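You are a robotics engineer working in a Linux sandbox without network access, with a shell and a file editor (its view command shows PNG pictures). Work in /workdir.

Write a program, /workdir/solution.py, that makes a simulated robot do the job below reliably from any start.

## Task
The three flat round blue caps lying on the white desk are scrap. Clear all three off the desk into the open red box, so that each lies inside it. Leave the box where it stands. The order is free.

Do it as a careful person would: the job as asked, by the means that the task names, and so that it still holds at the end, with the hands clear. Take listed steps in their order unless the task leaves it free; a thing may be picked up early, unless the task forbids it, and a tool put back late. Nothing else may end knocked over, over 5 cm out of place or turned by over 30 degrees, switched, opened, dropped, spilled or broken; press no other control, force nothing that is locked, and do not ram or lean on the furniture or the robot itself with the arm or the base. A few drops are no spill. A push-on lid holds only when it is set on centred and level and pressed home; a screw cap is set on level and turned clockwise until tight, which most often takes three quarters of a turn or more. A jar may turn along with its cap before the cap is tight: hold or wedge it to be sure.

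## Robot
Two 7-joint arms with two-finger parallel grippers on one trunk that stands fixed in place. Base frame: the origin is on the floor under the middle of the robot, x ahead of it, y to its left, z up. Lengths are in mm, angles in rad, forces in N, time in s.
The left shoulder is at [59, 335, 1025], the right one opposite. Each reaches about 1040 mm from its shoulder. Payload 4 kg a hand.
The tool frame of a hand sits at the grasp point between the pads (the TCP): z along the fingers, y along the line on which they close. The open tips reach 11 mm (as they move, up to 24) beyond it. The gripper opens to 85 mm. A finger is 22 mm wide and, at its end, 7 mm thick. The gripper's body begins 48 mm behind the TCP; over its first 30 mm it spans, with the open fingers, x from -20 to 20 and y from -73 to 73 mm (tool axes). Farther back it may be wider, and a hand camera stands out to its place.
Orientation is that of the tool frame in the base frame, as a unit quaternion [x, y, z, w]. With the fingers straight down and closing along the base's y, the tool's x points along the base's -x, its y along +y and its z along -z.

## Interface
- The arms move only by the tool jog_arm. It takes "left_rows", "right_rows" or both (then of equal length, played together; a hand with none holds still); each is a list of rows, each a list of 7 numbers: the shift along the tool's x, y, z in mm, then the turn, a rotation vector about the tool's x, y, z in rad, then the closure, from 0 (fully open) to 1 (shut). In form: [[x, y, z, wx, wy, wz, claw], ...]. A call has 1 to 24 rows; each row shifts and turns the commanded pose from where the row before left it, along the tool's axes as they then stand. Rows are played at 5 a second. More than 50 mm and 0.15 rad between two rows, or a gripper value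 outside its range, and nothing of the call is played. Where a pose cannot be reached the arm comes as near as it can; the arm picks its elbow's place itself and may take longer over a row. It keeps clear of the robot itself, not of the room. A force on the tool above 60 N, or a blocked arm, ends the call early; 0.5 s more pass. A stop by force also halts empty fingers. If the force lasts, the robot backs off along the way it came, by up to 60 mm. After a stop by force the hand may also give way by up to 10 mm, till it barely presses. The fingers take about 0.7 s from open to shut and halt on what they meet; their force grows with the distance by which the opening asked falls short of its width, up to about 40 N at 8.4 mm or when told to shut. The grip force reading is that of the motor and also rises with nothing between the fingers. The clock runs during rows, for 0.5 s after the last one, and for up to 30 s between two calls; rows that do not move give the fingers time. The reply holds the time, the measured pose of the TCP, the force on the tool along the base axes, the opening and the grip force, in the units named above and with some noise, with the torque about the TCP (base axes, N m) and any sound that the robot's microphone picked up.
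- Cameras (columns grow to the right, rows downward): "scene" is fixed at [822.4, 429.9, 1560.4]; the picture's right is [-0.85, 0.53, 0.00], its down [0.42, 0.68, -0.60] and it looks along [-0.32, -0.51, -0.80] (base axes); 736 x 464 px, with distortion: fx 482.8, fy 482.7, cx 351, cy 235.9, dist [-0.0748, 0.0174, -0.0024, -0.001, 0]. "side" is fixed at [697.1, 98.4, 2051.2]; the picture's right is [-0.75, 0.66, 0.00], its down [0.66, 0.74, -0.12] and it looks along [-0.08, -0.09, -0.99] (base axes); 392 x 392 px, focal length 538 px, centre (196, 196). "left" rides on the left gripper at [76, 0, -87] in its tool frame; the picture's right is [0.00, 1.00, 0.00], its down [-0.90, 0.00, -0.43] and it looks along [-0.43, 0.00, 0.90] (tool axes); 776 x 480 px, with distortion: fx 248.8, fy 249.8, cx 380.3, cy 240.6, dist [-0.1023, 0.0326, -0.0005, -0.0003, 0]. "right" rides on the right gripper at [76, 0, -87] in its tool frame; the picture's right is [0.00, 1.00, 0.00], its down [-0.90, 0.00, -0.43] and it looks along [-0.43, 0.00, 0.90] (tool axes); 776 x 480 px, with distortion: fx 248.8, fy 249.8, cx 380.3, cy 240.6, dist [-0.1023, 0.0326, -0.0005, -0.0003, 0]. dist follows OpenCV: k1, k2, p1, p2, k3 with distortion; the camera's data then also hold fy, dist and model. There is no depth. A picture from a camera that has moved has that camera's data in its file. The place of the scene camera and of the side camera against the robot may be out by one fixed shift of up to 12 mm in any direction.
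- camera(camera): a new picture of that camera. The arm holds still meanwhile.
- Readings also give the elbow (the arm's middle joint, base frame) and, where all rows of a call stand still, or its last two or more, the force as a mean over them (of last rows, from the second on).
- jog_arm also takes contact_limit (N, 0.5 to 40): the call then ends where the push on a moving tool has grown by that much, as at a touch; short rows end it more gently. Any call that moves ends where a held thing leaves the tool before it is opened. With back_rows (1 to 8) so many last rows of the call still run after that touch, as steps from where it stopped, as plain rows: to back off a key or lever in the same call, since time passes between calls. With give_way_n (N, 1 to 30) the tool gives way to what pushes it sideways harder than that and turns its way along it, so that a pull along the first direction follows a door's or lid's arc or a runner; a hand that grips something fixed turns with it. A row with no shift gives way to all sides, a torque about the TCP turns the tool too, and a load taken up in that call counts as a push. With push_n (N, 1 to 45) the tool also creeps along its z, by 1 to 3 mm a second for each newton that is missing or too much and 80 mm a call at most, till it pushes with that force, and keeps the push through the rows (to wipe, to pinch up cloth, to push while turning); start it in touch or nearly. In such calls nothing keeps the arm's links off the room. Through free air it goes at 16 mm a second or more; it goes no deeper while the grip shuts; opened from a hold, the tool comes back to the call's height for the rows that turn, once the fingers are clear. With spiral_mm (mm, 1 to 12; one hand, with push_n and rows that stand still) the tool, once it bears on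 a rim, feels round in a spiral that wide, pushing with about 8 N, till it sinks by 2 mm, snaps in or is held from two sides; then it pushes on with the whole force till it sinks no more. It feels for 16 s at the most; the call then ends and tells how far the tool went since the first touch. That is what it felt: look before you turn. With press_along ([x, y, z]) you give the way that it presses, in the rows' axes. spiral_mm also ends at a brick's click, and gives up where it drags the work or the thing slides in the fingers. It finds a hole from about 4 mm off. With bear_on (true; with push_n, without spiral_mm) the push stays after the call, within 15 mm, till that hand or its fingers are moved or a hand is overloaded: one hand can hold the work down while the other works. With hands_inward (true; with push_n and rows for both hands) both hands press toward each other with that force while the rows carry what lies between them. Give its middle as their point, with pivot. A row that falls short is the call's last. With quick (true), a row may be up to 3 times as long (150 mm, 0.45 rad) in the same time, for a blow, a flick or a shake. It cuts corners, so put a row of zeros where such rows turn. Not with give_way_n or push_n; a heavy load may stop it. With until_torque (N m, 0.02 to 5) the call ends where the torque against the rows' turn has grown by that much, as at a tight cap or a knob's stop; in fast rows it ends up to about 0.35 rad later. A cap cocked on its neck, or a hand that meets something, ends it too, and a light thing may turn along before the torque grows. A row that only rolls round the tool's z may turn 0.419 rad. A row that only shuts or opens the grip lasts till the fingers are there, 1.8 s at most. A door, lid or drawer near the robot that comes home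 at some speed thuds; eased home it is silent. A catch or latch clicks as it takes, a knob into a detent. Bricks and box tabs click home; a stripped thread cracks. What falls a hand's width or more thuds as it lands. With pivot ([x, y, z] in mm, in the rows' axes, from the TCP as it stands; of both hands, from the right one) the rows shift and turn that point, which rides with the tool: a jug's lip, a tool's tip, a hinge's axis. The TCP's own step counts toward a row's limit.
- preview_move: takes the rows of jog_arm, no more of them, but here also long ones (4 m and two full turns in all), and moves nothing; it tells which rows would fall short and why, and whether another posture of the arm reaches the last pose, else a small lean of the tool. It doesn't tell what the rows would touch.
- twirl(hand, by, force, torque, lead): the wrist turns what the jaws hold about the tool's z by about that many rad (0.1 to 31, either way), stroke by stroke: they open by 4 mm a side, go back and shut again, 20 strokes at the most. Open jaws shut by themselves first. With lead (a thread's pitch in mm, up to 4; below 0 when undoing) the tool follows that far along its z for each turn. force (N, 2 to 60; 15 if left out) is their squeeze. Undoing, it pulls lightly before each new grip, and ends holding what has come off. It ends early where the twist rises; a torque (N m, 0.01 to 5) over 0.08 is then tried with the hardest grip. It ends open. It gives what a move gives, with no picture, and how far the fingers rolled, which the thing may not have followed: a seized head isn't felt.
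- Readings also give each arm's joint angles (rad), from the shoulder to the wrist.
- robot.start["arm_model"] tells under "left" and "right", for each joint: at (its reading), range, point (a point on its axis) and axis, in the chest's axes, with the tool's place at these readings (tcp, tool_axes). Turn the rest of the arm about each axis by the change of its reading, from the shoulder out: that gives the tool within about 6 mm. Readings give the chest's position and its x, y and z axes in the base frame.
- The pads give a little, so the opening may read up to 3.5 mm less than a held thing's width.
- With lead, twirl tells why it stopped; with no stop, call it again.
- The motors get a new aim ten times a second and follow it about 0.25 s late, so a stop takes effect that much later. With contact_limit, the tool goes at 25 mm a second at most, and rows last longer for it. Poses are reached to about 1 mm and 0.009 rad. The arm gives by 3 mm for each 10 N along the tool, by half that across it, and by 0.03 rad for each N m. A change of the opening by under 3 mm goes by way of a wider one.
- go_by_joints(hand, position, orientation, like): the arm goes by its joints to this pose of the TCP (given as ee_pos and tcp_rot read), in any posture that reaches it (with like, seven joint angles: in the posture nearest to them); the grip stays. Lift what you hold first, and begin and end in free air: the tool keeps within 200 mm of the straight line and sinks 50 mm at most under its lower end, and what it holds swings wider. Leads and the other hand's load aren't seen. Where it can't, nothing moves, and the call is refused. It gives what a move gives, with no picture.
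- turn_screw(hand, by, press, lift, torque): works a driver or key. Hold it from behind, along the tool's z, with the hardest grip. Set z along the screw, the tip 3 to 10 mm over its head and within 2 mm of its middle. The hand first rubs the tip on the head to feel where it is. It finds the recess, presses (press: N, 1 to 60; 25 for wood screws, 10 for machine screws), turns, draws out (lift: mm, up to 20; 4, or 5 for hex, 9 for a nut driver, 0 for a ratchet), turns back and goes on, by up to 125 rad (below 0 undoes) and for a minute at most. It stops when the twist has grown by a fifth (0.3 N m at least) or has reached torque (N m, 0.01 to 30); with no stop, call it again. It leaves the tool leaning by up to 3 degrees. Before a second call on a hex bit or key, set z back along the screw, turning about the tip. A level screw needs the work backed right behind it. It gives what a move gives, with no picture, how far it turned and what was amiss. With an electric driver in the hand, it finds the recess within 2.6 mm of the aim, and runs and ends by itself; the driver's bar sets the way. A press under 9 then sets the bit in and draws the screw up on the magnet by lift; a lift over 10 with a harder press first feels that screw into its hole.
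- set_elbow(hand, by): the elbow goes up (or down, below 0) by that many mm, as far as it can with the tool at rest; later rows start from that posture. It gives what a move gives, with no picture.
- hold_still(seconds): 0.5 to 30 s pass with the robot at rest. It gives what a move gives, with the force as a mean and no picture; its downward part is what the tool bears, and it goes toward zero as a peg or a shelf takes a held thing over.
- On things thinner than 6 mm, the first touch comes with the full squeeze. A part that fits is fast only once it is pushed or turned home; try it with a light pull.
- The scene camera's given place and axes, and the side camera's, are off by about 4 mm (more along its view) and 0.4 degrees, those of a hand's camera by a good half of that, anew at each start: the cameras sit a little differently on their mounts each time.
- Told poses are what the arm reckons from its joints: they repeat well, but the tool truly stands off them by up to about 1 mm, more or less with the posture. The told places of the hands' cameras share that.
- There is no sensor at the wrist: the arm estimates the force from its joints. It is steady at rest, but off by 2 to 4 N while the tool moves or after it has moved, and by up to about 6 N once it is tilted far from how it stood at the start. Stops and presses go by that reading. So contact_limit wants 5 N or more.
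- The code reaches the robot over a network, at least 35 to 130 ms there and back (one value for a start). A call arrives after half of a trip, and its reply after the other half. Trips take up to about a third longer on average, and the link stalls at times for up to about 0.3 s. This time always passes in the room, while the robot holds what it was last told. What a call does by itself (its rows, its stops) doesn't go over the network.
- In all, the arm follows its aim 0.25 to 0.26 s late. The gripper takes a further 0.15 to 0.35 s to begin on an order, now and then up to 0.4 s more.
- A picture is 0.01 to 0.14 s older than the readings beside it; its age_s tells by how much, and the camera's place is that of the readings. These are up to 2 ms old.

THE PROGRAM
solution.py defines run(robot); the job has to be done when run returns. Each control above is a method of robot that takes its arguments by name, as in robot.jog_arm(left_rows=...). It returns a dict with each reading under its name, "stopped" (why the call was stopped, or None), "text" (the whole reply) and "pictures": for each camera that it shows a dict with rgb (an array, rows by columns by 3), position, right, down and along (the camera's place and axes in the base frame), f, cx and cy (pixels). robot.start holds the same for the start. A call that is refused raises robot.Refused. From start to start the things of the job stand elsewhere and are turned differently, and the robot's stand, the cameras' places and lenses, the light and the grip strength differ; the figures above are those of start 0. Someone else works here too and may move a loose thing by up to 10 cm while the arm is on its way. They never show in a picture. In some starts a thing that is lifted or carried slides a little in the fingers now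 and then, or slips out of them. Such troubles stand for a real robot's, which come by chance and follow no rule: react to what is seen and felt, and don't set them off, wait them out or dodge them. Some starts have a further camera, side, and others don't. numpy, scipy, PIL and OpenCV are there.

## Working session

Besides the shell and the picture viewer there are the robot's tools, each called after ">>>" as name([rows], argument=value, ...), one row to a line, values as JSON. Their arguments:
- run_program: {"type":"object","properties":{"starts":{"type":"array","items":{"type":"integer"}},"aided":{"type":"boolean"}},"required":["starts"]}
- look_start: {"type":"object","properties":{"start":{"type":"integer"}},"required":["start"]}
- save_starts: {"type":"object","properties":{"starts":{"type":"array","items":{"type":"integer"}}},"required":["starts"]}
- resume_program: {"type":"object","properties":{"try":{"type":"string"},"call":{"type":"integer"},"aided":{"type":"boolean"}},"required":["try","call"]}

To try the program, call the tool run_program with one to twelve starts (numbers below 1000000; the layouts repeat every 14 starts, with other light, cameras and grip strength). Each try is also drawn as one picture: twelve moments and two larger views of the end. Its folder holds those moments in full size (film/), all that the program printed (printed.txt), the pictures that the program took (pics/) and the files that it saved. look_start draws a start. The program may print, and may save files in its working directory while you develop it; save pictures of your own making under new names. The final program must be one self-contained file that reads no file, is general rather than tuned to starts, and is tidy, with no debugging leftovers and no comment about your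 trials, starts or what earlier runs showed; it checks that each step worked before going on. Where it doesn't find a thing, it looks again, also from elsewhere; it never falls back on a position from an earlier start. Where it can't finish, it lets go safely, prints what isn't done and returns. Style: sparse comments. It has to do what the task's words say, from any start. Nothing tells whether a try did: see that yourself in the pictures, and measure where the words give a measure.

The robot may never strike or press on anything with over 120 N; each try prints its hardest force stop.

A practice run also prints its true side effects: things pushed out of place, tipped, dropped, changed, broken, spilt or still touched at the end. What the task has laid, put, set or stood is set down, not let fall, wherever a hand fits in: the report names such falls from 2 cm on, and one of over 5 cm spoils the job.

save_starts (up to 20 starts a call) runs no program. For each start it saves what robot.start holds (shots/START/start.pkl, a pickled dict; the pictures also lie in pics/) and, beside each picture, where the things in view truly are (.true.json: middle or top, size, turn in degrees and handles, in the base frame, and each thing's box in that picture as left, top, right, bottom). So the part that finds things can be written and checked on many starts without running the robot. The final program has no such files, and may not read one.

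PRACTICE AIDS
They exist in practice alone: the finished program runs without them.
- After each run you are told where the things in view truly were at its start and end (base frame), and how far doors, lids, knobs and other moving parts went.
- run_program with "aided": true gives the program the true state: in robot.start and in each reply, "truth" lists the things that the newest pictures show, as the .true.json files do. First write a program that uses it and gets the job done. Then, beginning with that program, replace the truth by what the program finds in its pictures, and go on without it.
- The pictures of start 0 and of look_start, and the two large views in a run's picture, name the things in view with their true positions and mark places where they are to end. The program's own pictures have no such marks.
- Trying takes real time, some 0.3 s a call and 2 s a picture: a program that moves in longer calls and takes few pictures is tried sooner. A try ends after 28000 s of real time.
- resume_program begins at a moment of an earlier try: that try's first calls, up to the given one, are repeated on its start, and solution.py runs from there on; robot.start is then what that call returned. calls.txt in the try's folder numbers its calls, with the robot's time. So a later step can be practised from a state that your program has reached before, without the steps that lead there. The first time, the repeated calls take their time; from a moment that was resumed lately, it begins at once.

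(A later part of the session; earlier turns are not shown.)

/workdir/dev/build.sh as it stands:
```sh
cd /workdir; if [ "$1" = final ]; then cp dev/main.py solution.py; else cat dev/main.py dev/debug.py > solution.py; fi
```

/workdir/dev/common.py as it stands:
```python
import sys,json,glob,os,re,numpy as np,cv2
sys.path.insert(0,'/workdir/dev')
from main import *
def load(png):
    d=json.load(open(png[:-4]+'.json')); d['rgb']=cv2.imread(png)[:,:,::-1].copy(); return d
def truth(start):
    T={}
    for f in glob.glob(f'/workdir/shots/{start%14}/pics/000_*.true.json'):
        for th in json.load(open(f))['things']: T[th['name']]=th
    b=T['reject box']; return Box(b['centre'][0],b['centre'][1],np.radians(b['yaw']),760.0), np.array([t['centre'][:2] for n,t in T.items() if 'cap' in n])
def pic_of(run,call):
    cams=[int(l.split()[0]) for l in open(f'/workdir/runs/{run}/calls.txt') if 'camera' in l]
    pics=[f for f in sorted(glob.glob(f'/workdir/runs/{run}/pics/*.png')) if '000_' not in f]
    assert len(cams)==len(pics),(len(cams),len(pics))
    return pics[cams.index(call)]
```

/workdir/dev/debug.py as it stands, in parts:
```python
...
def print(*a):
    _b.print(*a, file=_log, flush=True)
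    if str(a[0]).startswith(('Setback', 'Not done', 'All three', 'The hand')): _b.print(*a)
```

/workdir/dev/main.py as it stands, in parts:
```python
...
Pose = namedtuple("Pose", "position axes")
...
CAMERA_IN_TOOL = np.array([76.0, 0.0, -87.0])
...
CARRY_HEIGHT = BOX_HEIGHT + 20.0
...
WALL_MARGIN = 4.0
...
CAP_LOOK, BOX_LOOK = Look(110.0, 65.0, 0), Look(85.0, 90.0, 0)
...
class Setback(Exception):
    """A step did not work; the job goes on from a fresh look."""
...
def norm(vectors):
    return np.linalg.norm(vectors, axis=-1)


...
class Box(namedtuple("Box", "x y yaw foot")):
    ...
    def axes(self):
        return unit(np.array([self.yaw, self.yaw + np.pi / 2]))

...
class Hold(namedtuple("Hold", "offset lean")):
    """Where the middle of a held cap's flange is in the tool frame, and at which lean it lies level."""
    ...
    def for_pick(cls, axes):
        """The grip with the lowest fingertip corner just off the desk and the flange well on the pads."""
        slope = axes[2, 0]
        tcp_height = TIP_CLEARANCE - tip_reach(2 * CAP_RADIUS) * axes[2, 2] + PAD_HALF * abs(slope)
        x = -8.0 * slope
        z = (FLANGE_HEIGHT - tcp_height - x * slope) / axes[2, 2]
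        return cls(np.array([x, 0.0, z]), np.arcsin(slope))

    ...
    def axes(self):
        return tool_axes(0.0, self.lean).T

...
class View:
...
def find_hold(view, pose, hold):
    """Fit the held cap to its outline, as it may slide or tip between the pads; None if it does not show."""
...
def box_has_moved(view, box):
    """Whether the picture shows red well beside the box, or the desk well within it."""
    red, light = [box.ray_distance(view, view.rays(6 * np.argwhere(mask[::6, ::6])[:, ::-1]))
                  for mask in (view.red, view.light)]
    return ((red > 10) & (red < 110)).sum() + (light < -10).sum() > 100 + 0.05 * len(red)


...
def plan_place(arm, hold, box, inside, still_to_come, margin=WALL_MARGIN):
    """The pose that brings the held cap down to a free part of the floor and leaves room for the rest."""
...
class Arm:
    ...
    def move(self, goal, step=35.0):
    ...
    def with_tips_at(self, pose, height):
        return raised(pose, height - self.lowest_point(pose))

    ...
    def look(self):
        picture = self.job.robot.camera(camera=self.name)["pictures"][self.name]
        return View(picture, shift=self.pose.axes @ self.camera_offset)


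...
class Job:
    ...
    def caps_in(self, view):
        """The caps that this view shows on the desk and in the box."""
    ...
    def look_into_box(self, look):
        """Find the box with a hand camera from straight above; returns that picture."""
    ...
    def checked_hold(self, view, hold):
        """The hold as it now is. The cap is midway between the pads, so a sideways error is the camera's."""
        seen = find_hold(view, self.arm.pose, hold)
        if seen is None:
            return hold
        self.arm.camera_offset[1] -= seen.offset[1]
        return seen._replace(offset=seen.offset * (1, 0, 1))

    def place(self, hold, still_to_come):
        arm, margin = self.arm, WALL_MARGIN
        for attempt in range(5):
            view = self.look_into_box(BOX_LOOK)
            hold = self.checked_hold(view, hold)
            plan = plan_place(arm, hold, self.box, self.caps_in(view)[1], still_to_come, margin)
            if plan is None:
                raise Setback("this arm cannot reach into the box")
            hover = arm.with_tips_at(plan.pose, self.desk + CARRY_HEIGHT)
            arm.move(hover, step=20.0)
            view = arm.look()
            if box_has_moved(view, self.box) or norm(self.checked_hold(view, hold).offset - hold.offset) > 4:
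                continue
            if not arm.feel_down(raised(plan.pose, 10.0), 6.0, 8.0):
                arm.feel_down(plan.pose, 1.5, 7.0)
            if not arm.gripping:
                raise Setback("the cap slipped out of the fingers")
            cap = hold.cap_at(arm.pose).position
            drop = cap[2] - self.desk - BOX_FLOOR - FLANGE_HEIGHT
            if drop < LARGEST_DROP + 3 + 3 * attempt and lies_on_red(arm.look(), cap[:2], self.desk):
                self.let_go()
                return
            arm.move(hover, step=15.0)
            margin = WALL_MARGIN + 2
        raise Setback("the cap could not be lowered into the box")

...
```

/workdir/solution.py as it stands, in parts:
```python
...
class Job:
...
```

>>> run_program(starts=[140,141,142,143,144,145,146,147,148,149,150,151])

```text
start 140: the program ran to its end; ended at 136 s after 92 calls; force stops 0; side effects: none; picture: runs/017_start140/film.png
truly, at the start (base frame, mm): dispensed cylinder cap middle [631.0, -82.0, 764.0], turned 123.0 degrees; reject box middle [770.0, 50.0, 787.0], turned -90.0 degrees; stray cylinder cap middle [742.0, 164.0, 764.0], turned 68.0 degrees; cylinder cap middle [776.0, -93.0, 764.0], turned -140.0 degrees
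truly, at the end (base frame, mm): dispensed cylinder cap middle [764.0, 49.0, 768.0], turned 160.0 degrees; reject box middle [770.0, 50.0, 787.0], turned -90.0 degrees; stray cylinder cap middle [791.0, 19.0, 768.0], turned 155.0 degrees; cylinder cap middle [787.0, 83.0, 768.0], turned 174.0 degrees
truly, parts that move: air shut-off valve turns from 0 (shut) to 90 (open) degrees: 90 at the start, 90 to 90 on the way, 90 at the end; enter key slides from 0 (shut) to 2 (open) mm: -0 at the start, -0 to -0 on the way, -0 at the end; laptop lid turns from 0 (shut) to 130 (open) degrees: 112 at the start, 112 to 112 on the way, 112 at the end; emergency stop slides from 0 (shut) to 7 (open) mm: 0 at the start, 0 to 0 on the way, 0 at the end
All three caps lie in the box.

start 141: the program ran to its end; ended at 130 s after 89 calls; force stops 0; side effects: none; picture: runs/017_start141/film.png
truly, at the start (base frame, mm): dispensed cylinder cap middle [731.0, -139.0, 764.0], turned -63.0 degrees; reject box middle [667.0, 51.0, 787.0], turned 94.0 degrees; stray cylinder cap middle [529.0, 61.0, 764.0], turned 85.0 degrees; cylinder cap middle [610.0, -182.0, 764.0], turned 25.0 degrees
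truly, at the end (base frame, mm): dispensed cylinder cap middle [651.0, 76.0, 768.0], turned -75.0 degrees; reject box middle [667.0, 51.0, 787.0], turned 94.0 degrees; stray cylinder cap middle [687.0, 48.0, 768.0], turned 50.0 degrees; cylinder cap middle [653.0, 17.0, 768.0], turned 71.0 degrees; emergency stop middle [444.0, 698.0, 888.0], slid to 0.0 (shut 0.0, open 7.0)
truly, parts that move: emergency stop slides from 0 (shut) to 7 (open) mm: 0 at the start, 0 to 0 on the way, 0 at the end; enter key slides from 0 (shut) to 2 (open) mm: -0 at the start, -0 to -0 on the way, -0 at the end; laptop lid turns from 0 (shut) to 130 (open) degrees: 112 at the start, 112 to 112 on the way, 112 at the end; pressure knob turns from -90 (shut) to 90 (open) degrees: 90 at the start, 90 to 90 on the way, 90 at the end
All three caps lie in the box.

start 142: the program ran to its end; ended at 149 s after 100 calls; force stops 0; side effects: none; picture: runs/017_start142/film.png
truly, at the start (base frame, mm): dispensed cylinder cap middle [521.0, -118.0, 764.0], turned 83.0 degrees; reject box middle [720.0, 0.0, 787.0], turned -90.0 degrees; stray cylinder cap middle [635.0, 142.0, 764.0], turned -104.0 degrees; cylinder cap middle [713.0, -154.0, 764.0], turned -7.0 degrees
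truly, at the end (base frame, mm): dispensed cylinder cap middle [705.0, -33.0, 768.0], turned 126.0 degrees; reject box middle [720.0, 0.0, 787.0], turned -90.0 degrees; stray cylinder cap middle [708.0, 32.0, 768.0], turned -146.0 degrees; cylinder cap middle [739.0, -3.0, 768.0], turned -39.0 degrees; emergency stop middle [444.0, 698.0, 888.0], slid to 0.0 (shut 0.0, open 7.0); air shut-off valve middle [359.0, 712.0, 934.0], turned to 90.0 degrees (shut 0.0, open 90.0); pressure knob middle [292.0, 711.0, 934.0], turned to 90.0 degrees (shut -90.0, open 90.0)
truly, parts that move: emergency stop slides from 0 (shut) to 7 (open) mm: 0 at the start, 0 to 0 on the way, 0 at the end; air shut-off valve turns from 0 (shut) to 90 (open) degrees: 90 at the start, 90 to 90 on the way, 90 at the end; pressure knob turns from -90 (shut) to 90 (open) degrees: 90 at the start, 90 to 90 on the way, 90 at the end; laptop lid turns from 0 (shut) to 130 (open) degrees: 112 at the start, 112 to 112 on the way, 112 at the end; enter key slides from 0 (shut) to 2 (open) mm: -0 at the start, -0 to -0 on the way, -0 at the end
Setback: the cap is no longer where it was seen
All three caps lie in the box.

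start 143: the program ran to its end; ended at 131 s after 97 calls; force stops 0; side effects: none; picture: runs/017_start143/film.png
truly, at the start (base frame, mm): dispensed cylinder cap middle [644.0, 120.0, 764.0], turned -110.0 degrees; reject box middle [748.0, -78.0, 787.0], turned 78.0 degrees; stray cylinder cap middle [576.0, -36.0, 764.0], turned -54.0 degrees; cylinder cap middle [591.0, -165.0, 764.0], turned 117.0 degrees
truly, at the end (base frame, mm): dispensed cylinder cap middle [761.0, -116.0, 768.0], turned -162.0 degrees; reject box middle [748.0, -78.0, 787.0], turned 78.0 degrees; stray cylinder cap middle [732.0, -76.0, 768.0], turned -96.0 degrees; cylinder cap middle [774.0, -51.0, 768.0], turned 91.0 degrees; air shut-off valve middle [409.0, 712.0, 934.0], turned to 90.0 degrees (shut 0.0, open 90.0); pressure knob middle [342.0, 711.0, 934.0], turned to 90.0 degrees (shut -90.0, open 90.0); emergency stop middle [494.0, 698.0, 888.0], slid to 0.0 (shut 0.0, open 7.0)
truly, parts that move: air shut-off valve turns from 0 (shut) to 90 (open) degrees: 90 at the start, 90 to 90 on the way, 90 at the end; pressure knob turns from -90 (shut) to 90 (open) degrees: 90 at the start, 90 to 90 on the way, 90 at the end; emergency stop slides from 0 (shut) to 7 (open) mm: 0 at the start, 0 to 0 on the way, 0 at the end; laptop lid turns from 0 (shut) to 130 (open) degrees: 112 at the start, 112 to 112 on the way, 112 at the end; enter key slides from 0 (shut) to 2 (open) mm: -0 at the start, -0 to -0 on the way, -0 at the end
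Setback: the cap is no longer where it was seen
All three caps lie in the box.

start 144: the program ran to its end; ended at 157 s after 104 calls; force stops 0; side effects: none; picture: runs/017_start144/film.png
truly, at the start (base frame, mm): dispensed cylinder cap middle [729.0, 87.0, 764.0], turned 25.0 degrees; reject box middle [588.0, -48.0, 787.0], turned 0.0 degrees; stray cylinder cap middle [675.0, -160.0, 764.0], turned -24.0 degrees; cylinder cap middle [525.0, -142.0, 764.0], turned 49.0 degrees
truly, at the end (base frame, mm): dispensed cylinder cap middle [584.0, -63.0, 768.0], turned -34.0 degrees; reject box middle [588.0, -48.0, 787.0], turned 0.0 degrees; stray cylinder cap middle [559.0, -32.0, 768.0], turned 57.0 degrees; cylinder cap middle [621.0, -30.0, 768.0], turned 79.0 degrees; belt selector middle [515.0, 701.0, 870.0], turned to 0.0 degrees (shut -50.0, open 50.0); main switch middle [648.0, 650.0, 869.0], turned to 90.0 degrees (shut 0.0, open 90.0); reset key middle [584.0, 695.0, 865.0], slid to -0.0 (shut 0.0, open 3.0)
truly, parts that move: air shut-off valve turns from 0 (shut) to 90 (open) degrees: 90 at the start, 90 to 90 on the way, 90 at the end; emergency stop slides from 0 (shut) to 7 (open) mm: 0 at the start, 0 to 0 on the way, 0 at the end; pressure knob turns from -90 (shut) to 90 (open) degrees: 90 at the start, 90 to 90 on the way, 90 at the end; stopper switch turns from 0 (shut) to 60 (open) degrees: 0 at the start, 0 to 0 on the way, 0 at the end; belt selector turns from -50 (shut) to 50 (open) degrees: 0 at the start, 0 to 0 on the way, 0 at the end; main switch turns from 0 (shut) to 90 (open) degrees: 90 at the start, 90 to 90 on the way, 90 at the end; reset key slides from 0 (shut) to 3 (open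) mm: -0 at the start, -0 to -0 on the way, -0 at the end; cap pusher slides from 0 (shut) to 80 (open) mm: 0 at the start, 0 to 0 on the way, 0 at the end
Setback: the cap is no longer where it was seen
All three caps lie in the box.

start 145: the program ran to its end; ended at 148 s after 101 calls; force stops 0; side effects: none; picture: runs/017_start145/film.png
truly, at the start (base frame, mm): dispensed cylinder cap middle [690.0, 156.0, 764.0], turned -117.0 degrees; reject box middle [700.0, -53.0, 787.0], turned 95.0 degrees; stray cylinder cap middle [545.0, -65.0, 764.0], turned -146.0 degrees; cylinder cap middle [522.0, 31.0, 764.0], turned 135.0 degrees; network plug middle [832.0, -204.0, 774.0], turned -94.0 degrees
truly, at the end (base frame, mm): dispensed cylinder cap middle [683.0, -25.0, 768.0], turned -157.0 degrees; reject box middle [700.0, -53.0, 787.0], turned 95.0 degrees; stray cylinder cap middle [721.0, -51.0, 768.0], turned -95.0 degrees; cylinder cap middle [689.0, -84.0, 768.0], turned 102.0 degrees; air shut-off valve middle [359.0, 712.0, 934.0], turned to 90.0 degrees (shut 0.0, open 90.0); emergency stop middle [444.0, 698.0, 888.0], slid to 0.0 (shut 0.0, open 7.0); pressure knob middle [292.0, 711.0, 934.0], turned to 90.0 degrees (shut -90.0, open 90.0)
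truly, parts that move: air shut-off valve turns from 0 (shut) to 90 (open) degrees: 90 at the start, 90 to 90 on the way, 90 at the end; emergency stop slides from 0 (shut) to 7 (open) mm: 0 at the start, 0 to 0 on the way, 0 at the end; pressure knob turns from -90 (shut) to 90 (open) degrees: 90 at the start, 90 to 90 on the way, 90 at the end; cap pusher slides from 0 (shut) to 80 (open) mm: 0 at the start, 0 to 0 on the way, 0 at the end; enter key slides from 0 (shut) to 2 (open) mm: -0 at the start, -0 to -0 on the way, -0 at the end
Setback: the cap is no longer where it was seen
All three caps lie in the box.

start 146: the program ran to its end; ended at 135 s after 90 calls; force stops 0; side effects: none; picture: runs/017_start146/film.png
truly, at the start (base frame, mm): dispensed cylinder cap middle [670.0, -121.0, 764.0], turned -139.0 degrees; reject box middle [770.0, 50.0, 787.0], turned -90.0 degrees; stray cylinder cap middle [641.0, 123.0, 764.0], turned 104.0 degrees; cylinder cap middle [571.0, 154.0, 764.0], turned 142.0 degrees
truly, at the end (base frame, mm): dispensed cylinder cap middle [789.0, 22.0, 770.0], turned -114.0 degrees; reject box middle [770.0, 50.0, 787.0], turned -90.0 degrees; stray cylinder cap middle [789.0, 84.0, 768.0], turned 73.0 degrees; cylinder cap middle [763.0, 47.0, 768.0], turned 161.0 degrees; air shut-off valve middle [408.0, 762.0, 934.0], turned to 90.0 degrees (shut 0.0, open 90.0)
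truly, parts that move: air shut-off valve turns from 0 (shut) to 90 (open) degrees: 90 at the start, 90 to 90 on the way, 90 at the end; pressure knob turns from -90 (shut) to 90 (open) degrees: 90 at the start, 90 to 90 on the way, 90 at the end; enter key slides from 0 (shut) to 2 (open) mm: -0 at the start, -0 to -0 on the way, -0 at the end
All three caps lie in the box.

start 147: the program ran to its end; ended at 130 s after 89 calls; force stops 0; side effects: none; picture: runs/017_start147/film.png
truly, at the start (base frame, mm): dispensed cylinder cap middle [707.0, 125.0, 764.0], turned -163.0 degrees; reject box middle [690.0, 9.0, 787.0], turned 91.0 degrees; stray cylinder cap middle [527.0, 126.0, 764.0], turned 41.0 degrees; cylinder cap middle [605.0, -163.0, 764.0], turned -67.0 degrees
truly, at the end (base frame, mm): dispensed cylinder cap middle [675.0, 6.0, 768.0], turned -77.0 degrees; reject box middle [690.0, 9.0, 787.0], turned 91.0 degrees; stray cylinder cap middle [710.0, 37.0, 768.0], turned 68.0 degrees; cylinder cap middle [710.0, -22.0, 768.0], turned -34.0 degrees; air shut-off valve middle [358.0, 712.0, 934.0], turned to 90.0 degrees (shut 0.0, open 90.0); emergency stop middle [444.0, 698.0, 888.0], slid to 0.0 (shut 0.0, open 7.0); pressure knob middle [291.0, 711.0, 934.0], turned to 90.0 degrees (shut -90.0, open 90.0)
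truly, parts that move: air shut-off valve turns from 0 (shut) to 90 (open) degrees: 90 at the start, 90 to 90 on the way, 90 at the end; emergency stop slides from 0 (shut) to 7 (open) mm: 0 at the start, 0 to 0 on the way, 0 at the end; pressure knob turns from -90 (shut) to 90 (open) degrees: 90 at the start, 90 to 90 on the way, 90 at the end; enter key slides from 0 (shut) to 2 (open) mm: -0 at the start, -0 to -0 on the way, -0 at the end
All three caps lie in the box.

start 148: the program ran to its end; ended at 139 s after 99 calls; force stops 0; side effects: none; picture: runs/017_start148/film.png
truly, at the start (base frame, mm): dispensed cylinder cap middle [593.0, -100.0, 764.0], turned -174.0 degrees; reject box middle [720.0, 0.0, 787.0], turned -90.0 degrees; stray cylinder cap middle [532.0, 172.0, 764.0], turned -178.0 degrees; cylinder cap middle [523.0, -12.0, 764.0], turned 121.0 degrees; network cable middle [810.0, 65.0, 750.0]
truly, at the end (base frame, mm): dispensed cylinder cap middle [742.0, 32.0, 768.0], turned 158.0 degrees; reject box middle [720.0, 0.0, 787.0], turned -90.0 degrees; stray cylinder cap middle [703.0, 7.0, 768.0], turned 146.0 degrees; cylinder cap middle [741.0, -24.0, 768.0], turned 85.0 degrees; emergency stop middle [444.0, 698.0, 888.0], slid to 0.0 (shut 0.0, open 7.0); air shut-off valve middle [359.0, 712.0, 934.0], turned to 90.0 degrees (shut 0.0, open 90.0); pressure knob middle [292.0, 711.0, 934.0], turned to 90.0 degrees (shut -90.0, open 90.0)
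truly, parts that move: emergency stop slides from 0 (shut) to 7 (open) mm: 0 at the start, 0 to 0 on the way, 0 at the end; air shut-off valve turns from 0 (shut) to 90 (open) degrees: 90 at the start, 90 to 90 on the way, 90 at the end; pressure knob turns from -90 (shut) to 90 (open) degrees: 90 at the start, 90 to 90 on the way, 90 at the end
Setback: the cap is no longer where it was seen
All three caps lie in the box.

start 149: the program ran to its end; ended at 128 s after 88 calls; force stops 0; side effects: none; picture: runs/017_start149/film.png
truly, at the start (base frame, mm): dispensed cylinder cap middle [624.0, -195.0, 764.0], turned -139.0 degrees; reject box middle [663.0, -67.0, 787.0], turned 86.0 degrees; stray cylinder cap middle [521.0, 124.0, 764.0], turned 44.0 degrees; cylinder cap middle [528.0, -74.0, 764.0], turned 55.0 degrees
truly, at the end (base frame, mm): dispensed cylinder cap middle [682.0, -67.0, 768.0], turned 164.0 degrees; reject box middle [663.0, -67.0, 787.0], turned 86.0 degrees; stray cylinder cap middle [645.0, -93.0, 768.0], turned -5.0 degrees; cylinder cap middle [649.0, -33.0, 768.0], turned 23.0 degrees; air shut-off valve middle [359.0, 662.0, 934.0], turned to 90.0 degrees (shut 0.0, open 90.0); emergency stop middle [444.0, 648.0, 888.0], slid to 0.0 (shut 0.0, open 7.0); pressure knob middle [292.0, 661.0, 934.0], turned to 90.0 degrees (shut -90.0, open 90.0); stopper switch middle [444.0, 704.0, 870.0], turned to 0.0 degrees (shut 0.0, open 60.0); belt selector middle [515.0, 701.0, 870.0], turned to 0.0 degrees (shut -50.0, open 50.0); main switch middle [648.0, 650.0, 869.0], turned to 90.0 degrees (shut 0.0, open 90.0); reset key middle [584.0, 695.0, 865.0], slid to -0.0 (shut 0.0, open 3.0)
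truly, parts that move: air shut-off valve turns from 0 (shut) to 90 (open) degrees: 90 at the start, 90 to 90 on the way, 90 at the end; emergency stop slides from 0 (shut) to 7 (open) mm: 0 at the start, 0 to 0 on the way, 0 at the end; pressure knob turns from -90 (shut) to 90 (open) degrees: 90 at the start, 90 to 90 on the way, 90 at the end; stopper switch turns from 0 (shut) to 60 (open) degrees: 0 at the start, 0 to 0 on the way, 0 at the end; belt selector turns from -50 (shut) to 50 (open) degrees: 0 at the start, 0 to 0 on the way, 0 at the end; main switch turns from 0 (shut) to 90 (open) degrees: 90 at the start, 90 to 90 on the way, 90 at the end; reset key slides from 0 (shut) to 3 (open) mm: -0 at the start, -0 to -0 on the way, -0 at the end; enter key slides from 0 (shut) to 2 (open) mm: -0 at the start, -0 to -0 on the way, -0 at the end
All three caps lie in the box.

start 150: the program ran to its end; ended at 182 s after 120 calls; force stops 0; side effects: none; picture: runs/017_start150/film.png
truly, at the start (base frame, mm): dispensed cylinder cap middle [528.0, 7.0, 764.0], turned 110.0 degrees; reject box middle [679.0, 46.0, 787.0], turned -48.0 degrees; stray cylinder cap middle [588.0, 208.0, 764.0], turned 92.0 degrees; cylinder cap middle [542.0, -133.0, 764.0], turned -118.0 degrees; network plug middle [832.0, -154.0, 774.0], turned -94.0 degrees; network cable middle [810.0, 115.0, 750.0]; laptop middle [840.0, -358.0, 772.0], turned -94.0 degrees
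truly, at the end (base frame, mm): dispensed cylinder cap middle [714.0, 39.0, 768.0], turned 119.0 degrees; reject box middle [679.0, 46.0, 787.0], turned -48.0 degrees; stray cylinder cap middle [674.0, 77.0, 768.0], turned 145.0 degrees; cylinder cap middle [668.0, 32.0, 768.0], turned -33.0 degrees; emergency stop middle [444.0, 748.0, 888.0], slid to 0.0 (shut 0.0, open 7.0); air shut-off valve middle [358.0, 762.0, 934.0], turned to 90.0 degrees (shut 0.0, open 90.0)
truly, parts that move: emergency stop slides from 0 (shut) to 7 (open) mm: 0 at the start, 0 to 0 on the way, 0 at the end; air shut-off valve turns from 0 (shut) to 90 (open) degrees: 90 at the start, 90 to 90 on the way, 90 at the end
Setback: this arm cannot reach into the box
All three caps lie in the box.

start 151: the program ran to its end; ended at 129 s after 87 calls; force stops 0; side effects: none; picture: runs/017_start151/film.png
truly, at the start (base frame, mm): dispensed cylinder cap middle [582.0, -45.0, 764.0], turned 98.0 degrees; reject box middle [720.0, 50.0, 787.0], turned -90.0 degrees; stray cylinder cap middle [559.0, 181.0, 764.0], turned -72.0 degrees; cylinder cap middle [621.0, 172.0, 764.0], turned 8.0 degrees
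truly, at the end (base frame, mm): dispensed cylinder cap middle [705.0, 46.0, 768.0], turned 133.0 degrees; reject box middle [720.0, 50.0, 787.0], turned -90.0 degrees; stray cylinder cap middle [739.0, 17.0, 768.0], turned -58.0 degrees; cylinder cap middle [742.0, 76.0, 768.0], turned 25.0 degrees; emergency stop middle [444.0, 748.0, 888.0], slid to 0.0 (shut 0.0, open 7.0); air shut-off valve middle [359.0, 762.0, 934.0], turned to 90.0 degrees (shut 0.0, open 90.0)
truly, parts that move: emergency stop slides from 0 (shut) to 7 (open) mm: 0 at the start, 0 to 0 on the way, 0 at the end; air shut-off valve turns from 0 (shut) to 90 (open) degrees: 90 at the start, 90 to 90 on the way, 90 at the end
All three caps lie in the box.
```

View /workdir/runs/017_start150/film.png

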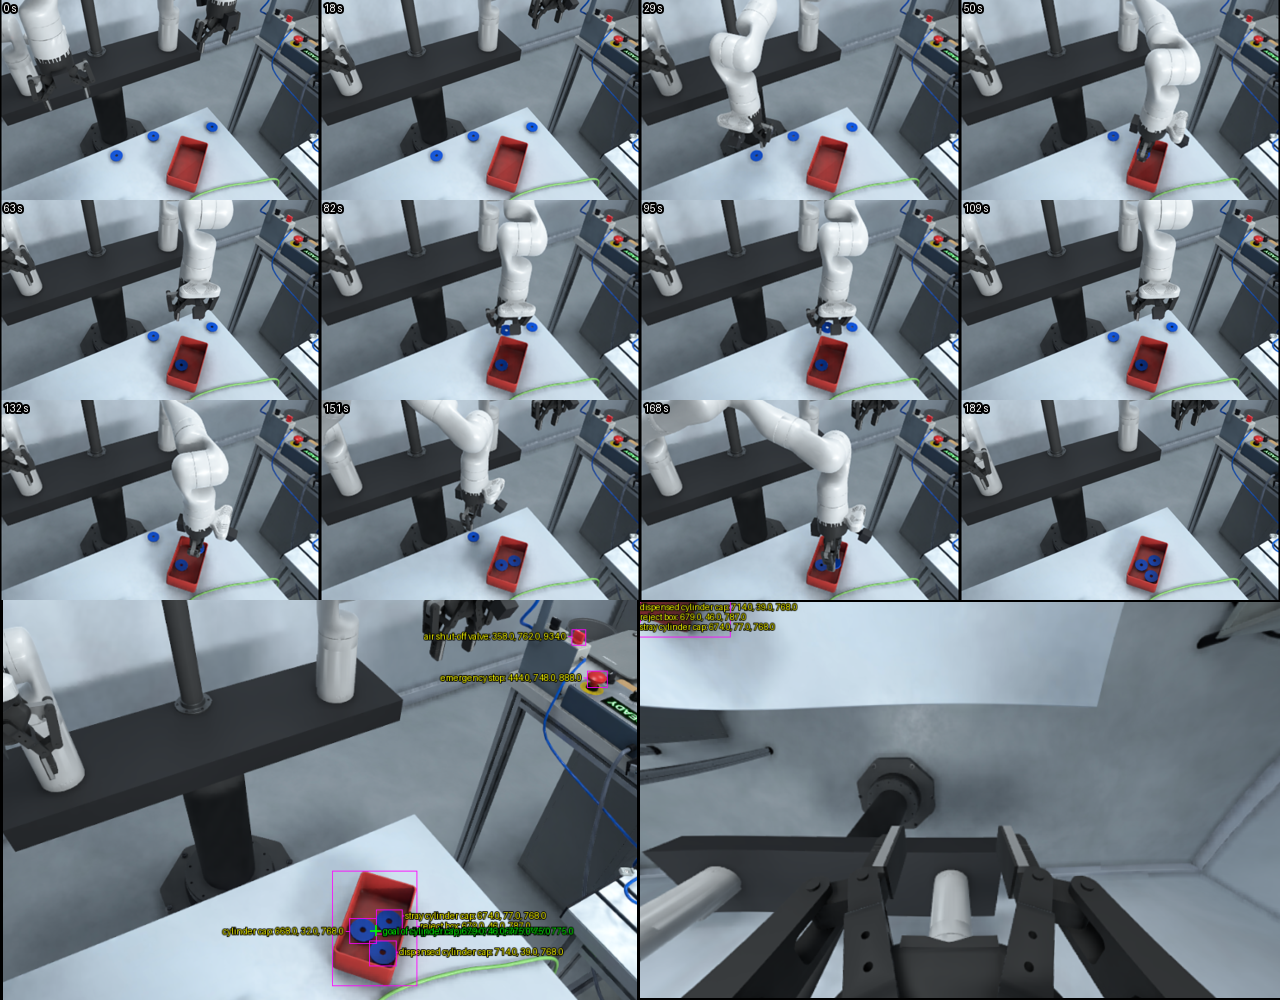

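```bash
cd /workdir && ls runs/017_start150 runs/017_start150/pics | head -70 | tr '\n' ' '; echo; cut -c1-120 runs/017_start150/calls.txt | sed -n 1,125p | awk '{printf "%s | ", $0} END {print ""}' | cut -c1-6000
```

```text
runs/017_start150: calls.txt film film.png pics printed.txt solution.py  runs/017_start150/pics: 000_left.json 000_left.png 000_right.json 000_right.png 000_scene.json 000_scene.png 000_side.json 000_side.png 007_scene.json 007_scene.png 008_side.json 008_side.png 010_left.json 010_left.png 012_left.json 012_left.png 013_scene.json 013_scene.png 015_left.json 015_left.png 018_left.json 018_left.png 020_left.json 020_left.png 025_left.json 025_left.png 030_left.json 030_left.png 032_left.json 032_left.png 035_left.json 035_left.png 039_left.json 039_left.png 044_left.json 044_left.png 045_scene.json 045_scene.png 047_left.json 047_left.png 050_left.json 050_left.png 052_left.json 052_left.png 056_left.json 056_left.png 060_left.json 060_left.png 063_left.json 063_left.png 065_left.json 065_left.png 068_left.json 068_left.png 070_left.json 070_left.png 073_left.json 073_left.png 081_left.json 081_left.png 083_scene.json 
1 8.2 s go_by_joints | 2 9.1 s jog_arm | 3 17.0 s go_by_joints | 4 18.1 s jog_arm | 5 18.2 s camera | 6 18.4 s camera | 7 21.2 s jog_arm | 8 21.3 s camera | 9 23.0 s jog_arm | 10 23.1 s camera | 11 23.5 s camera | 12 27.0 s jog_arm | 13 27.2 s camera | 14 28.6 s jog_arm | 15 28.7 s camera | 16 31.8 s jog_arm | 17 32.0 s camera | 18 32.9 s jog_arm | 19 38.3 s jog_arm | 20 40.0 s jog_arm | 21 40.2 s camera | 22 41.0 s jog_arm | 23 42.7 s jog_arm | 24 44.5 s jog_arm | 25 44.6 s camera | 26 47.1 s jog_arm | 27 47.3 s camera | 28 50.5 s jog_arm | 29 50.6 s camera | 30 53.7 s jog_arm | 31 55.7 s jog_arm | 32 55.9 s camera | 33 57.7 s jog_arm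 | 34 59.4 s jog_arm | 35 62.0 s jog_arm | 36 62.1 s camera | 37 62.5 s camera | 38 66.4 s jog_arm | 39 66.5 s camera | 40 67.9 s jog_arm | 41 68.1 s camera | 42 71.1 s jog_arm | 43 71.2 s camera | 44 72.1 s jog_arm | 45 75.7 s jog_arm | 46 75.9 s camera | 47 76.8 s jog_arm | 48 78.7 s jog_arm | 49 80.5 s jog_arm | 50 80.7 s camera | 51 82.3 s jog_arm | 52 82.5 s camera | 53 85.6 s jog_arm | 54 85.8 s camera | 55 88.7 s jog_arm | 56 88.9 s camera | 57 92.0 s jog_arm | 58 92.2 s camera | 59 94.9 s jog_arm | 60 95.1 s camera | 61 97.3 s jog_arm | 62 102.8 s jog_arm | 63 103.6 s jog_arm | 64 105.1 s jog_arm | 65 106.7 s jog_arm | 66 108.2 s jog_arm | 67 108.3 s camera | 68 108.6 s camera | 69 112.3 s jog_arm | 70 112.4 s camera | 71 113.8 s jog_arm | 72 113.9 s camera | 73 117.0 s jog_arm | 74 117.1 s camera | 75 118.0 s jog_arm | 76 121.4 s jog_arm | 77 121.5 s camera | 78 122.4 s jog_arm | 79 124.5 s jog_arm | 80 126.2 s jog_arm | 81 126.3 s camera | 82 128.2 s jog_arm | 83 128.3 s camera | 84 131.6 s jog_arm | 85 131.7 s camera | 86 134.8 s jog_arm | 87 137.0 s jog_arm | 88 137.2 s camera | 89 138.7 s jog_arm | 90 140.3 s jog_arm | 91 143.1 s jog_arm | 92 143.2 s camera | 93 143.5 s camera | 94 146.9 s jog_arm | 95 149.6 s jog_arm | 96 149.7 s camera | 97 151.1 s jog_arm | 98 151.2 s camera | 99 154.3 s jog_arm | 100 154.4 s camera | 101 155.5 s jog_arm | 102 159.6 s jog_arm | 103 159.7 s camera | 104 160.6 s jog_arm | 105 162.7 s jog_arm | 106 164.6 s jog_arm | 107 164.7 s camera | 108 166.2 s jog_arm | 109 166.3 s camera | 110 168.5 s jog_arm | 111 168.6 s camera | 112 171.7 s jog_arm | 113 173.7 s jog_arm | 114 173.9 s camera | 115 175.3 s jog_arm | 116 177.0 s jog_arm | 117 178.4 s jog_arm | 118 178.5 s camera | 119 178.8 s camera | 120 182.3 s jog_arm | 
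```

```bash
cd /workdir && python3 - <<'E'
import sys; sys.path.insert(0,'dev')
from common import *
tiles=[]
hold=None
for call in (50,52,54,56,58,60):
    f=pic_of('017_start150',call); d=load(f); v=View(d)
    # tool pose from the camera's
    A=np.array([[0,1,0],[-0.9026,0,-0.4305],[-0.4305,0,0.9026]])
    R=v.axes.T@A; u,_,vt=np.linalg.svd(R); R=u@vt
    pose=Pose(v.origin-R@CAMERA_IN_TOOL,R)
    if hold is None: hold=Hold.for_pick(R)
    h=find_hold(v,pose,hold)
    print(call,os.path.basename(f),h and np.round(np.r_[h.offset,np.degrees(h.lean)],1))
    hold=h or hold
    im=cv2.imread(f)[180:400,270:490]; tiles.append(cv2.resize(im,None,fx=2,fy=2))
cv2.imwrite('dev/m.png',np.vstack([np.hstack(tiles[:3]),np.hstack(tiles[3:])]))
E
```

```text
50 060_left.png [ 1.6  1.1 15.5 -0.8]
52 063_left.png [ 1.2  0.9 12.3  1. ]
54 065_left.png [1.7 0.8 7.  1. ]
56 068_left.png [1.5 1.  6.8 1.5]
58 070_left.png [ 2.4  0.8 -3.5  0.8]
60 073_left.png [ 1.9  1.  -3.1  1.3]
```

View /workdir/dev/m.png

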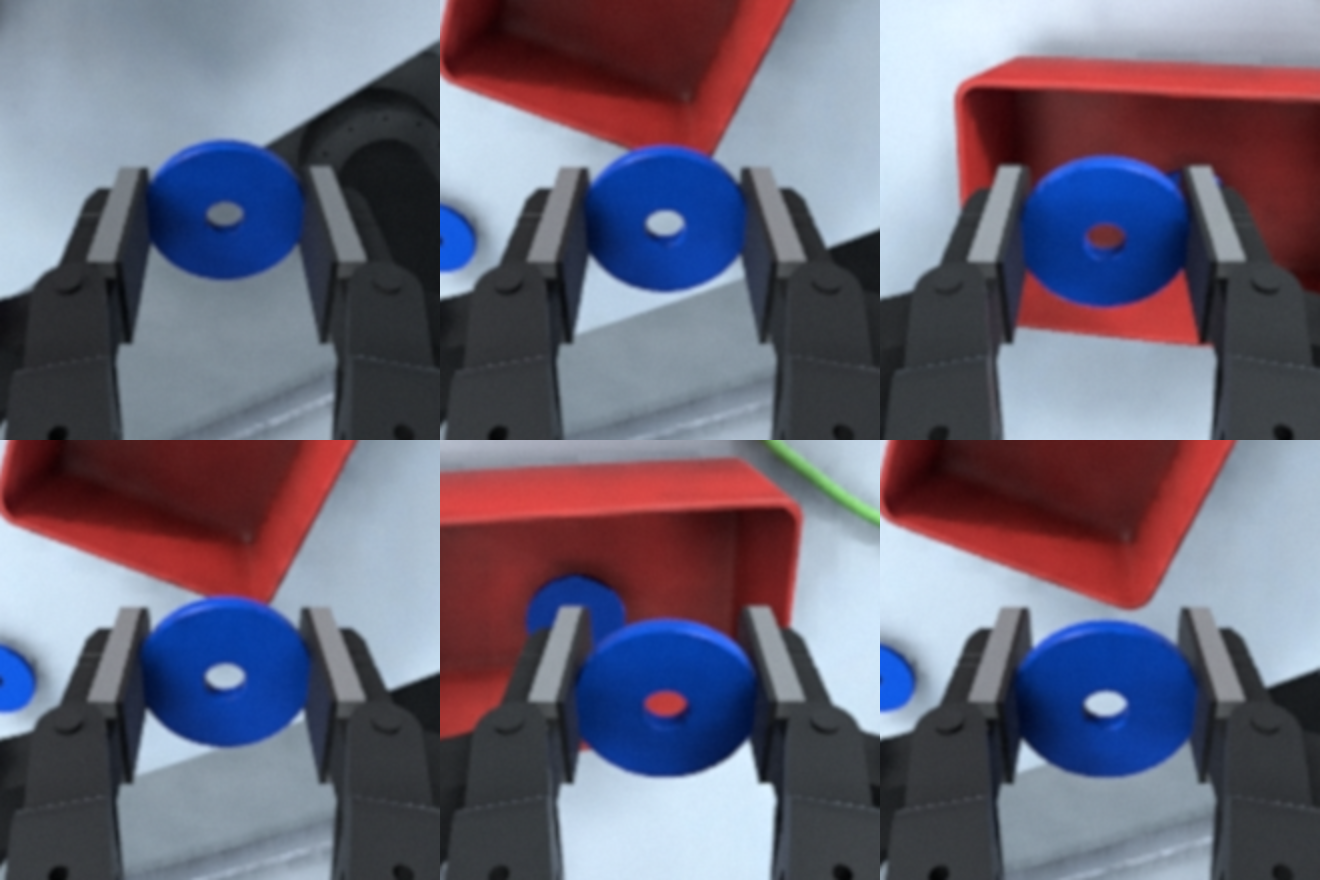

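```bash
cd /workdir && cp dev/main.py dev/main_v017.py && python3 - <<'E'
s=open('dev/main.py').read()
def r(a,b):
    global s
    assert s.count(a)==1,a
    s=s.replace(a,b)
r('''        arm, margin = self.arm, WALL_MARGIN
        for attempt in range(5):
            view = self.look_into_box(BOX_LOOK)
            hold = self.checked_hold(view, hold)
            plan = plan_place(arm, hold, self.box, self.caps_in(view)[1], still_to_come, margin)
            if plan is None:
                raise Setback("this arm cannot reach into the box")
            hover = arm.with_tips_at(plan.pose, self.desk + CARRY_HEIGHT)
            arm.move(hover, step=20.0)
            view = arm.look()
            if box_has_moved(view, self.box) or norm(self.checked_hold(view, hold).offset - hold.offset) > 4:
                continue
''','''        arm, margin, in_box = self.arm, WALL_MARGIN, None
        for attempt in range(5):
            if in_box is None:
                view = self.look_into_box(BOX_LOOK)
                hold, in_box = self.checked_hold(view, hold), self.caps_in(view)[1]
            plan = plan_place(arm, hold, self.box, in_box, still_to_come, margin)
            if plan is None:
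                raise Setback("the cap cannot be brought low enough in the box with this grip")
            hover = arm.with_tips_at(plan.pose, self.desk + CARRY_HEIGHT)
            arm.move(hover, step=20.0)
            view = arm.look()
            if box_has_moved(view, self.box):
                in_box = None
                continue
            seen = self.checked_hold(view, hold)
            if norm(seen.offset - hold.offset) > 4:
                hold = seen
                continue
''')
r('''            margin = WALL_MARGIN + 2
''','''            margin, in_box = WALL_MARGIN + 2, None
''')
open('dev/main.py','w').write(s)
E
sh dev/build.sh
```

```text
(no output)
```

>>> run_program(starts=[150,15,24,146])

```text
start 150: the program ran to its end; ended at 132 s after 88 calls; force stops 0; side effects: none; picture: runs/018_start150/film.png
truly, at the start (base frame, mm): dispensed cylinder cap middle [528.0, 7.0, 764.0], turned 110.0 degrees; reject box middle [679.0, 46.0, 787.0], turned -48.0 degrees; stray cylinder cap middle [588.0, 208.0, 764.0], turned 92.0 degrees; cylinder cap middle [542.0, -133.0, 764.0], turned -118.0 degrees; network plug middle [832.0, -154.0, 774.0], turned -94.0 degrees; network cable middle [810.0, 115.0, 750.0]; laptop middle [840.0, -358.0, 772.0], turned -94.0 degrees
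truly, at the end (base frame, mm): dispensed cylinder cap middle [649.0, 53.0, 768.0], turned -172.0 degrees; reject box middle [679.0, 46.0, 787.0], turned -48.0 degrees; stray cylinder cap middle [688.0, 10.0, 768.0], turned 145.0 degrees; cylinder cap middle [696.0, 53.0, 768.0], turned -36.0 degrees; emergency stop middle [444.0, 748.0, 888.0], slid to 0.0 (shut 0.0, open 7.0); air shut-off valve middle [358.0, 762.0, 934.0], turned to 90.0 degrees (shut 0.0, open 90.0)
truly, parts that move: emergency stop slides from 0 (shut) to 7 (open) mm: 0 at the start, 0 to 0 on the way, 0 at the end; air shut-off valve turns from 0 (shut) to 90 (open) degrees: 90 at the start, 90 to 90 on the way, 90 at the end
All three caps lie in the box.

start 15: the program ran to its end; ended at 136 s after 90 calls; force stops 0; side effects: none; picture: runs/018_start15/film.png
truly, at the start (base frame, mm): dispensed cylinder cap middle [731.0, -139.0, 764.0], turned -63.0 degrees; reject box middle [667.0, 51.0, 787.0], turned 94.0 degrees; stray cylinder cap middle [529.0, 61.0, 764.0], turned 85.0 degrees; cylinder cap middle [610.0, -182.0, 764.0], turned 25.0 degrees
truly, at the end (base frame, mm): dispensed cylinder cap middle [650.0, 77.0, 768.0], turned -76.0 degrees; reject box middle [667.0, 51.0, 787.0], turned 94.0 degrees; stray cylinder cap middle [687.0, 47.0, 768.0], turned 49.0 degrees; cylinder cap middle [654.0, 18.0, 768.0], turned 72.0 degrees
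truly, parts that move: emergency stop slides from 0 (shut) to 7 (open) mm: 0 at the start, 0 to 0 on the way, 0 at the end; pressure knob turns from -90 (shut) to 90 (open) degrees: 90 at the start, 90 to 90 on the way, 90 at the end; enter key slides from 0 (shut) to 2 (open) mm: -0 at the start, -0 to -0 on the way, -0 at the end; laptop lid turns from 0 (shut) to 130 (open) degrees: 112 at the start, 112 to 112 on the way, 112 at the end
All three caps lie in the box.

start 24: the program ran to its end; ended at 124 s after 88 calls; force stops 0; side effects: none; picture: runs/018_start24/film.png
truly, at the start (base frame, mm): dispensed cylinder cap middle [528.0, 7.0, 764.0], turned 110.0 degrees; reject box middle [679.0, 46.0, 787.0], turned -48.0 degrees; stray cylinder cap middle [588.0, 208.0, 764.0], turned 92.0 degrees; cylinder cap middle [542.0, -133.0, 764.0], turned -118.0 degrees; network plug middle [832.0, -154.0, 774.0], turned -94.0 degrees
truly, at the end (base frame, mm): dispensed cylinder cap middle [683.0, 20.0, 768.0], turned -171.0 degrees; reject box middle [679.0, 46.0, 787.0], turned -48.0 degrees; stray cylinder cap middle [648.0, 62.0, 768.0], turned 146.0 degrees; cylinder cap middle [693.0, 60.0, 768.0], turned -37.0 degrees; emergency stop middle [444.0, 748.0, 888.0], slid to 0.0 (shut 0.0, open 7.0)
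truly, parts that move: emergency stop slides from 0 (shut) to 7 (open) mm: 0 at the start, 0 to 0 on the way, 0 at the end; air shut-off valve turns from 0 (shut) to 90 (open) degrees: 90 at the start, 90 to 90 on the way, 90 at the end; enter key slides from 0 (shut) to 2 (open) mm: -0 at the start, -0 to -0 on the way, -0 at the end
All three caps lie in the box.

start 146: the program ran to its end; ended at 147 s after 101 calls; force stops 0; side effects: none; picture: runs/018_start146/film.png
truly, at the start (base frame, mm): dispensed cylinder cap middle [670.0, -121.0, 764.0], turned -139.0 degrees; reject box middle [770.0, 50.0, 787.0], turned -90.0 degrees; stray cylinder cap middle [641.0, 123.0, 764.0], turned 104.0 degrees; cylinder cap middle [571.0, 154.0, 764.0], turned 142.0 degrees
truly, at the end (base frame, mm): dispensed cylinder cap middle [758.0, 50.0, 768.0], turned -103.0 degrees; reject box middle [770.0, 50.0, 787.0], turned -90.0 degrees; stray cylinder cap middle [788.0, 82.0, 768.0], turned 88.0 degrees; cylinder cap middle [792.0, 19.0, 768.0], turned 160.0 degrees; air shut-off valve middle [408.0, 762.0, 934.0], turned to 90.0 degrees (shut 0.0, open 90.0); pressure knob middle [341.0, 761.0, 934.0], turned to 90.0 degrees (shut -90.0, open 90.0); emergency stop middle [494.0, 748.0, 888.0], slid to 0.0 (shut 0.0, open 7.0)
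truly, parts that move: air shut-off valve turns from 0 (shut) to 90 (open) degrees: 90 at the start, 90 to 90 on the way, 90 at the end; pressure knob turns from -90 (shut) to 90 (open) degrees: 90 at the start, 90 to 90 on the way, 90 at the end; enter key slides from 0 (shut) to 2 (open) mm: -0 at the start, -0 to -0 on the way, -0 at the end; emergency stop slides from 0 (shut) to 7 (open) mm: 0 at the start, 0 to 0 on the way, 0 at the end
Setback: the cap is no longer where it was seen
All three caps lie in the box.
```

```bash
cd /workdir && for s in 150 15 24 146; do echo == $s; grep "slid\|PLACE\|Setback" runs/018_start$s/log.txt | sed 's/ xy.*drop/ drop/; s/ inside.*//' | tr -d ' ' | tr '\n' ' '; echo; done
```

```text
== 150
slid[-0.3,0.5,0.1,0.7] slid[0.0,-0.9,-0.9,2.1] PLACEuv[-4.0,-17.5]drop2.0h42.0tilt0.0 slid[-0.6,0.7,-1.7,1.7] slid[0.8,0.3,-1.0,-1.0] slid[-0.3,0.1,0.5,-1.0] PLACEuv[-28.0,-17.5]drop4.2h42.0tilt8.0 slid[-0.0,-0.4,1.3,2.9] slid[-1.2,0.2,0.0,0.4] slid[-1.9,0.3,1.3,-0.3] PLACEuv[-32.0,17.5]drop5.4h42.0tilt12.0 slid[0.9,-0.2,-1.1,3.5] 
== 15
slid[1.2,-0.3,-0.9,-0.4] slid[-0.3,-1.3,2.0,0.0] PLACEuv[28.0,17.5]drop3.2h4.0tilt8.0 slid[0.8,1.6,-1.0,-0.1] slid[0.3,-1.0,0.1,-1.4] slid[-1.5,0.4,2.0,0.2] PLACEuv[-4.0,-17.5]drop2.9h4.0tilt6.0 slid[0.8,0.6,-0.2,-1.7] slid[2.7,-2.4,-2.4,-0.3] slid[0.4,0.1,2.3,-0.1] PLACEuv[-32.0,17.5]drop4.5h3.0tilt8.0 slid[0.0,0.0,-0.1,0.5] 
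== 24
slid[-0.6,-1.2,1.4,1.1] slid[-1.1,0.5,0.8,1.3] PLACEuv[-0.0,17.5]drop2.3h42.0tilt5.0 slid[0.2,0.2,1.0,-0.0] slid[0.4,0.0,-4.1,-2.5] slid[-1.5,-0.3,-1.9,-1.2] PLACEuv[-24.0,17.5]drop6.6h42.0tilt8.0 slid[0.3,0.3,-0.0,0.1] slid[-0.9,-0.5,1.5,0.3] slid[-0.9,-0.3,1.7,-0.8] PLACEuv[32.0,15.0]drop6.7h42.0tilt8.0 slid[0.3,0.5,-0.1,0.2] 
== 146
Setback:thecapisnolongerwhereitwasseen slid[3.2,4.1,-5.5,-0.5] slid[0.6,-0.3,-0.1,0.9] PLACEuv[32.0,-17.5]drop10.6h15.0tilt28.0 slid[1.2,-0.4,-0.6,-0.0] slid[2.2,2.1,-3.0,-1.5] slid[-0.4,-0.4,1.6,-0.2] PLACEuv[-32.0,-17.5]drop7.6h-2.0tilt19.0 slid[-0.3,-0.0,-0.1,0.0] slid[-0.3,0.1,0.6,-0.0] slid[-0.9,-0.1,1.6,0.2] PLACEuv[0.0,12.5]drop5.2h-0.0tilt11.0 slid[0.5,0.3,-0.6,1.3] 
```

```bash
cd /workdir && cat > dev/inject6.py <<'E'

# ---- development: fake slides and box moves at the hover ----
_fh, _bm, _pl0 = find_hold, box_has_moved, Job.place
_st = {'n': -99, 'cap': 0}
def _place(job, *a):
    _st['n'] = 0; _st['cap'] += 1
    try: return _pl0(job, *a)
    finally: _st['n'] = -99
Job.place = _place
def find_hold(view, pose, hold):
    r = _fh(view, pose, hold); _st['n'] += 1
    if r and _st['n'] >= 2 and _st['cap'] != 2:
        print('Setback INJECTED slide'); return r._replace(offset=r.offset + (0, 0, -7))
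    return r
def box_has_moved(view, box):
    if _st['cap'] == 2 and _st['n'] == 1:
        print('Setback INJECTED box moved'); return True
    return _bm(view, box)
E
sh dev/build.sh && cat dev/inject6.py >> solution.py
```

```text
(no output)
```

>>> run_program(starts=[3,6])

```text
start 3: the program ran to its end; ended at 131 s after 95 calls; force stops 0; side effects: none; picture: runs/019_start3/film.png
truly, at the start (base frame, mm): dispensed cylinder cap middle [644.0, 120.0, 764.0], turned -110.0 degrees; reject box middle [748.0, -78.0, 787.0], turned 78.0 degrees; stray cylinder cap middle [576.0, -36.0, 764.0], turned -54.0 degrees; cylinder cap middle [591.0, -165.0, 764.0], turned 117.0 degrees
truly, at the end (base frame, mm): dispensed cylinder cap middle [763.0, -108.0, 768.0], turned -159.0 degrees; reject box middle [748.0, -78.0, 787.0], turned 78.0 degrees; stray cylinder cap middle [733.0, -78.0, 768.0], turned -96.0 degrees; cylinder cap middle [776.0, -49.0, 768.0], turned 87.0 degrees; air shut-off valve middle [409.0, 712.0, 934.0], turned to 90.0 degrees (shut 0.0, open 90.0); emergency stop middle [494.0, 698.0, 888.0], slid to 0.0 (shut 0.0, open 7.0)
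truly, parts that move: air shut-off valve turns from 0 (shut) to 90 (open) degrees: 90 at the start, 90 to 90 on the way, 90 at the end; emergency stop slides from 0 (shut) to 7 (open) mm: 0 at the start, 0 to 0 on the way, 0 at the end; pressure knob turns from -90 (shut) to 90 (open) degrees: 90 at the start, 90 to 90 on the way, 90 at the end; laptop lid turns from 0 (shut) to 130 (open) degrees: 112 at the start, 112 to 112 on the way, 112 at the end; enter key slides from 0 (shut) to 2 (open) mm: -0 at the start, -0 to -0 on the way, -0 at the end
Setback INJECTED slide
Setback INJECTED slide
Setback INJECTED box moved
Setback INJECTED slide
Setback INJECTED slide
All three caps lie in the box.

start 6: the program ran to its end; ended at 121 s after 95 calls; force stops 0; side effects: none; picture: runs/019_start6/film.png
truly, at the start (base frame, mm): dispensed cylinder cap middle [670.0, -121.0, 764.0], turned -139.0 degrees; reject box middle [770.0, 50.0, 787.0], turned -90.0 degrees; stray cylinder cap middle [641.0, 123.0, 764.0], turned 104.0 degrees; cylinder cap middle [571.0, 154.0, 764.0], turned 142.0 degrees
truly, at the end (base frame, mm): dispensed cylinder cap middle [792.0, 85.0, 768.0], turned -99.0 degrees; reject box middle [770.0, 50.0, 787.0], turned -90.0 degrees; stray cylinder cap middle [788.0, 17.0, 768.0], turned 109.0 degrees; cylinder cap middle [762.0, 52.0, 768.0], turned 167.0 degrees; air shut-off valve middle [409.0, 762.0, 934.0], turned to 90.0 degrees (shut 0.0, open 90.0)
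truly, parts that move: air shut-off valve turns from 0 (shut) to 90 (open) degrees: 90 at the start, 90 to 90 on the way, 90 at the end; pressure knob turns from -90 (shut) to 90 (open) degrees: 90 at the start, 90 to 90 on the way, 90 at the end; enter key slides from 0 (shut) to 2 (open) mm: -0 at the start, -0 to -0 on the way, -0 at the end
Setback INJECTED slide
Setback INJECTED slide
Setback INJECTED box moved
Setback INJECTED slide
Setback INJECTED slide
All three caps lie in the box.
```

```bash
cd /workdir && sh dev/build.sh final && cmp dev/main.py solution.py && md5sum solution.py && grep -c "INJECT\|development\|log.txt" solution.py; wc -l solution.py
```

```text
54f433a8c837aa4822135e69f8be5a0b  solution.py
0
868 solution.py
```

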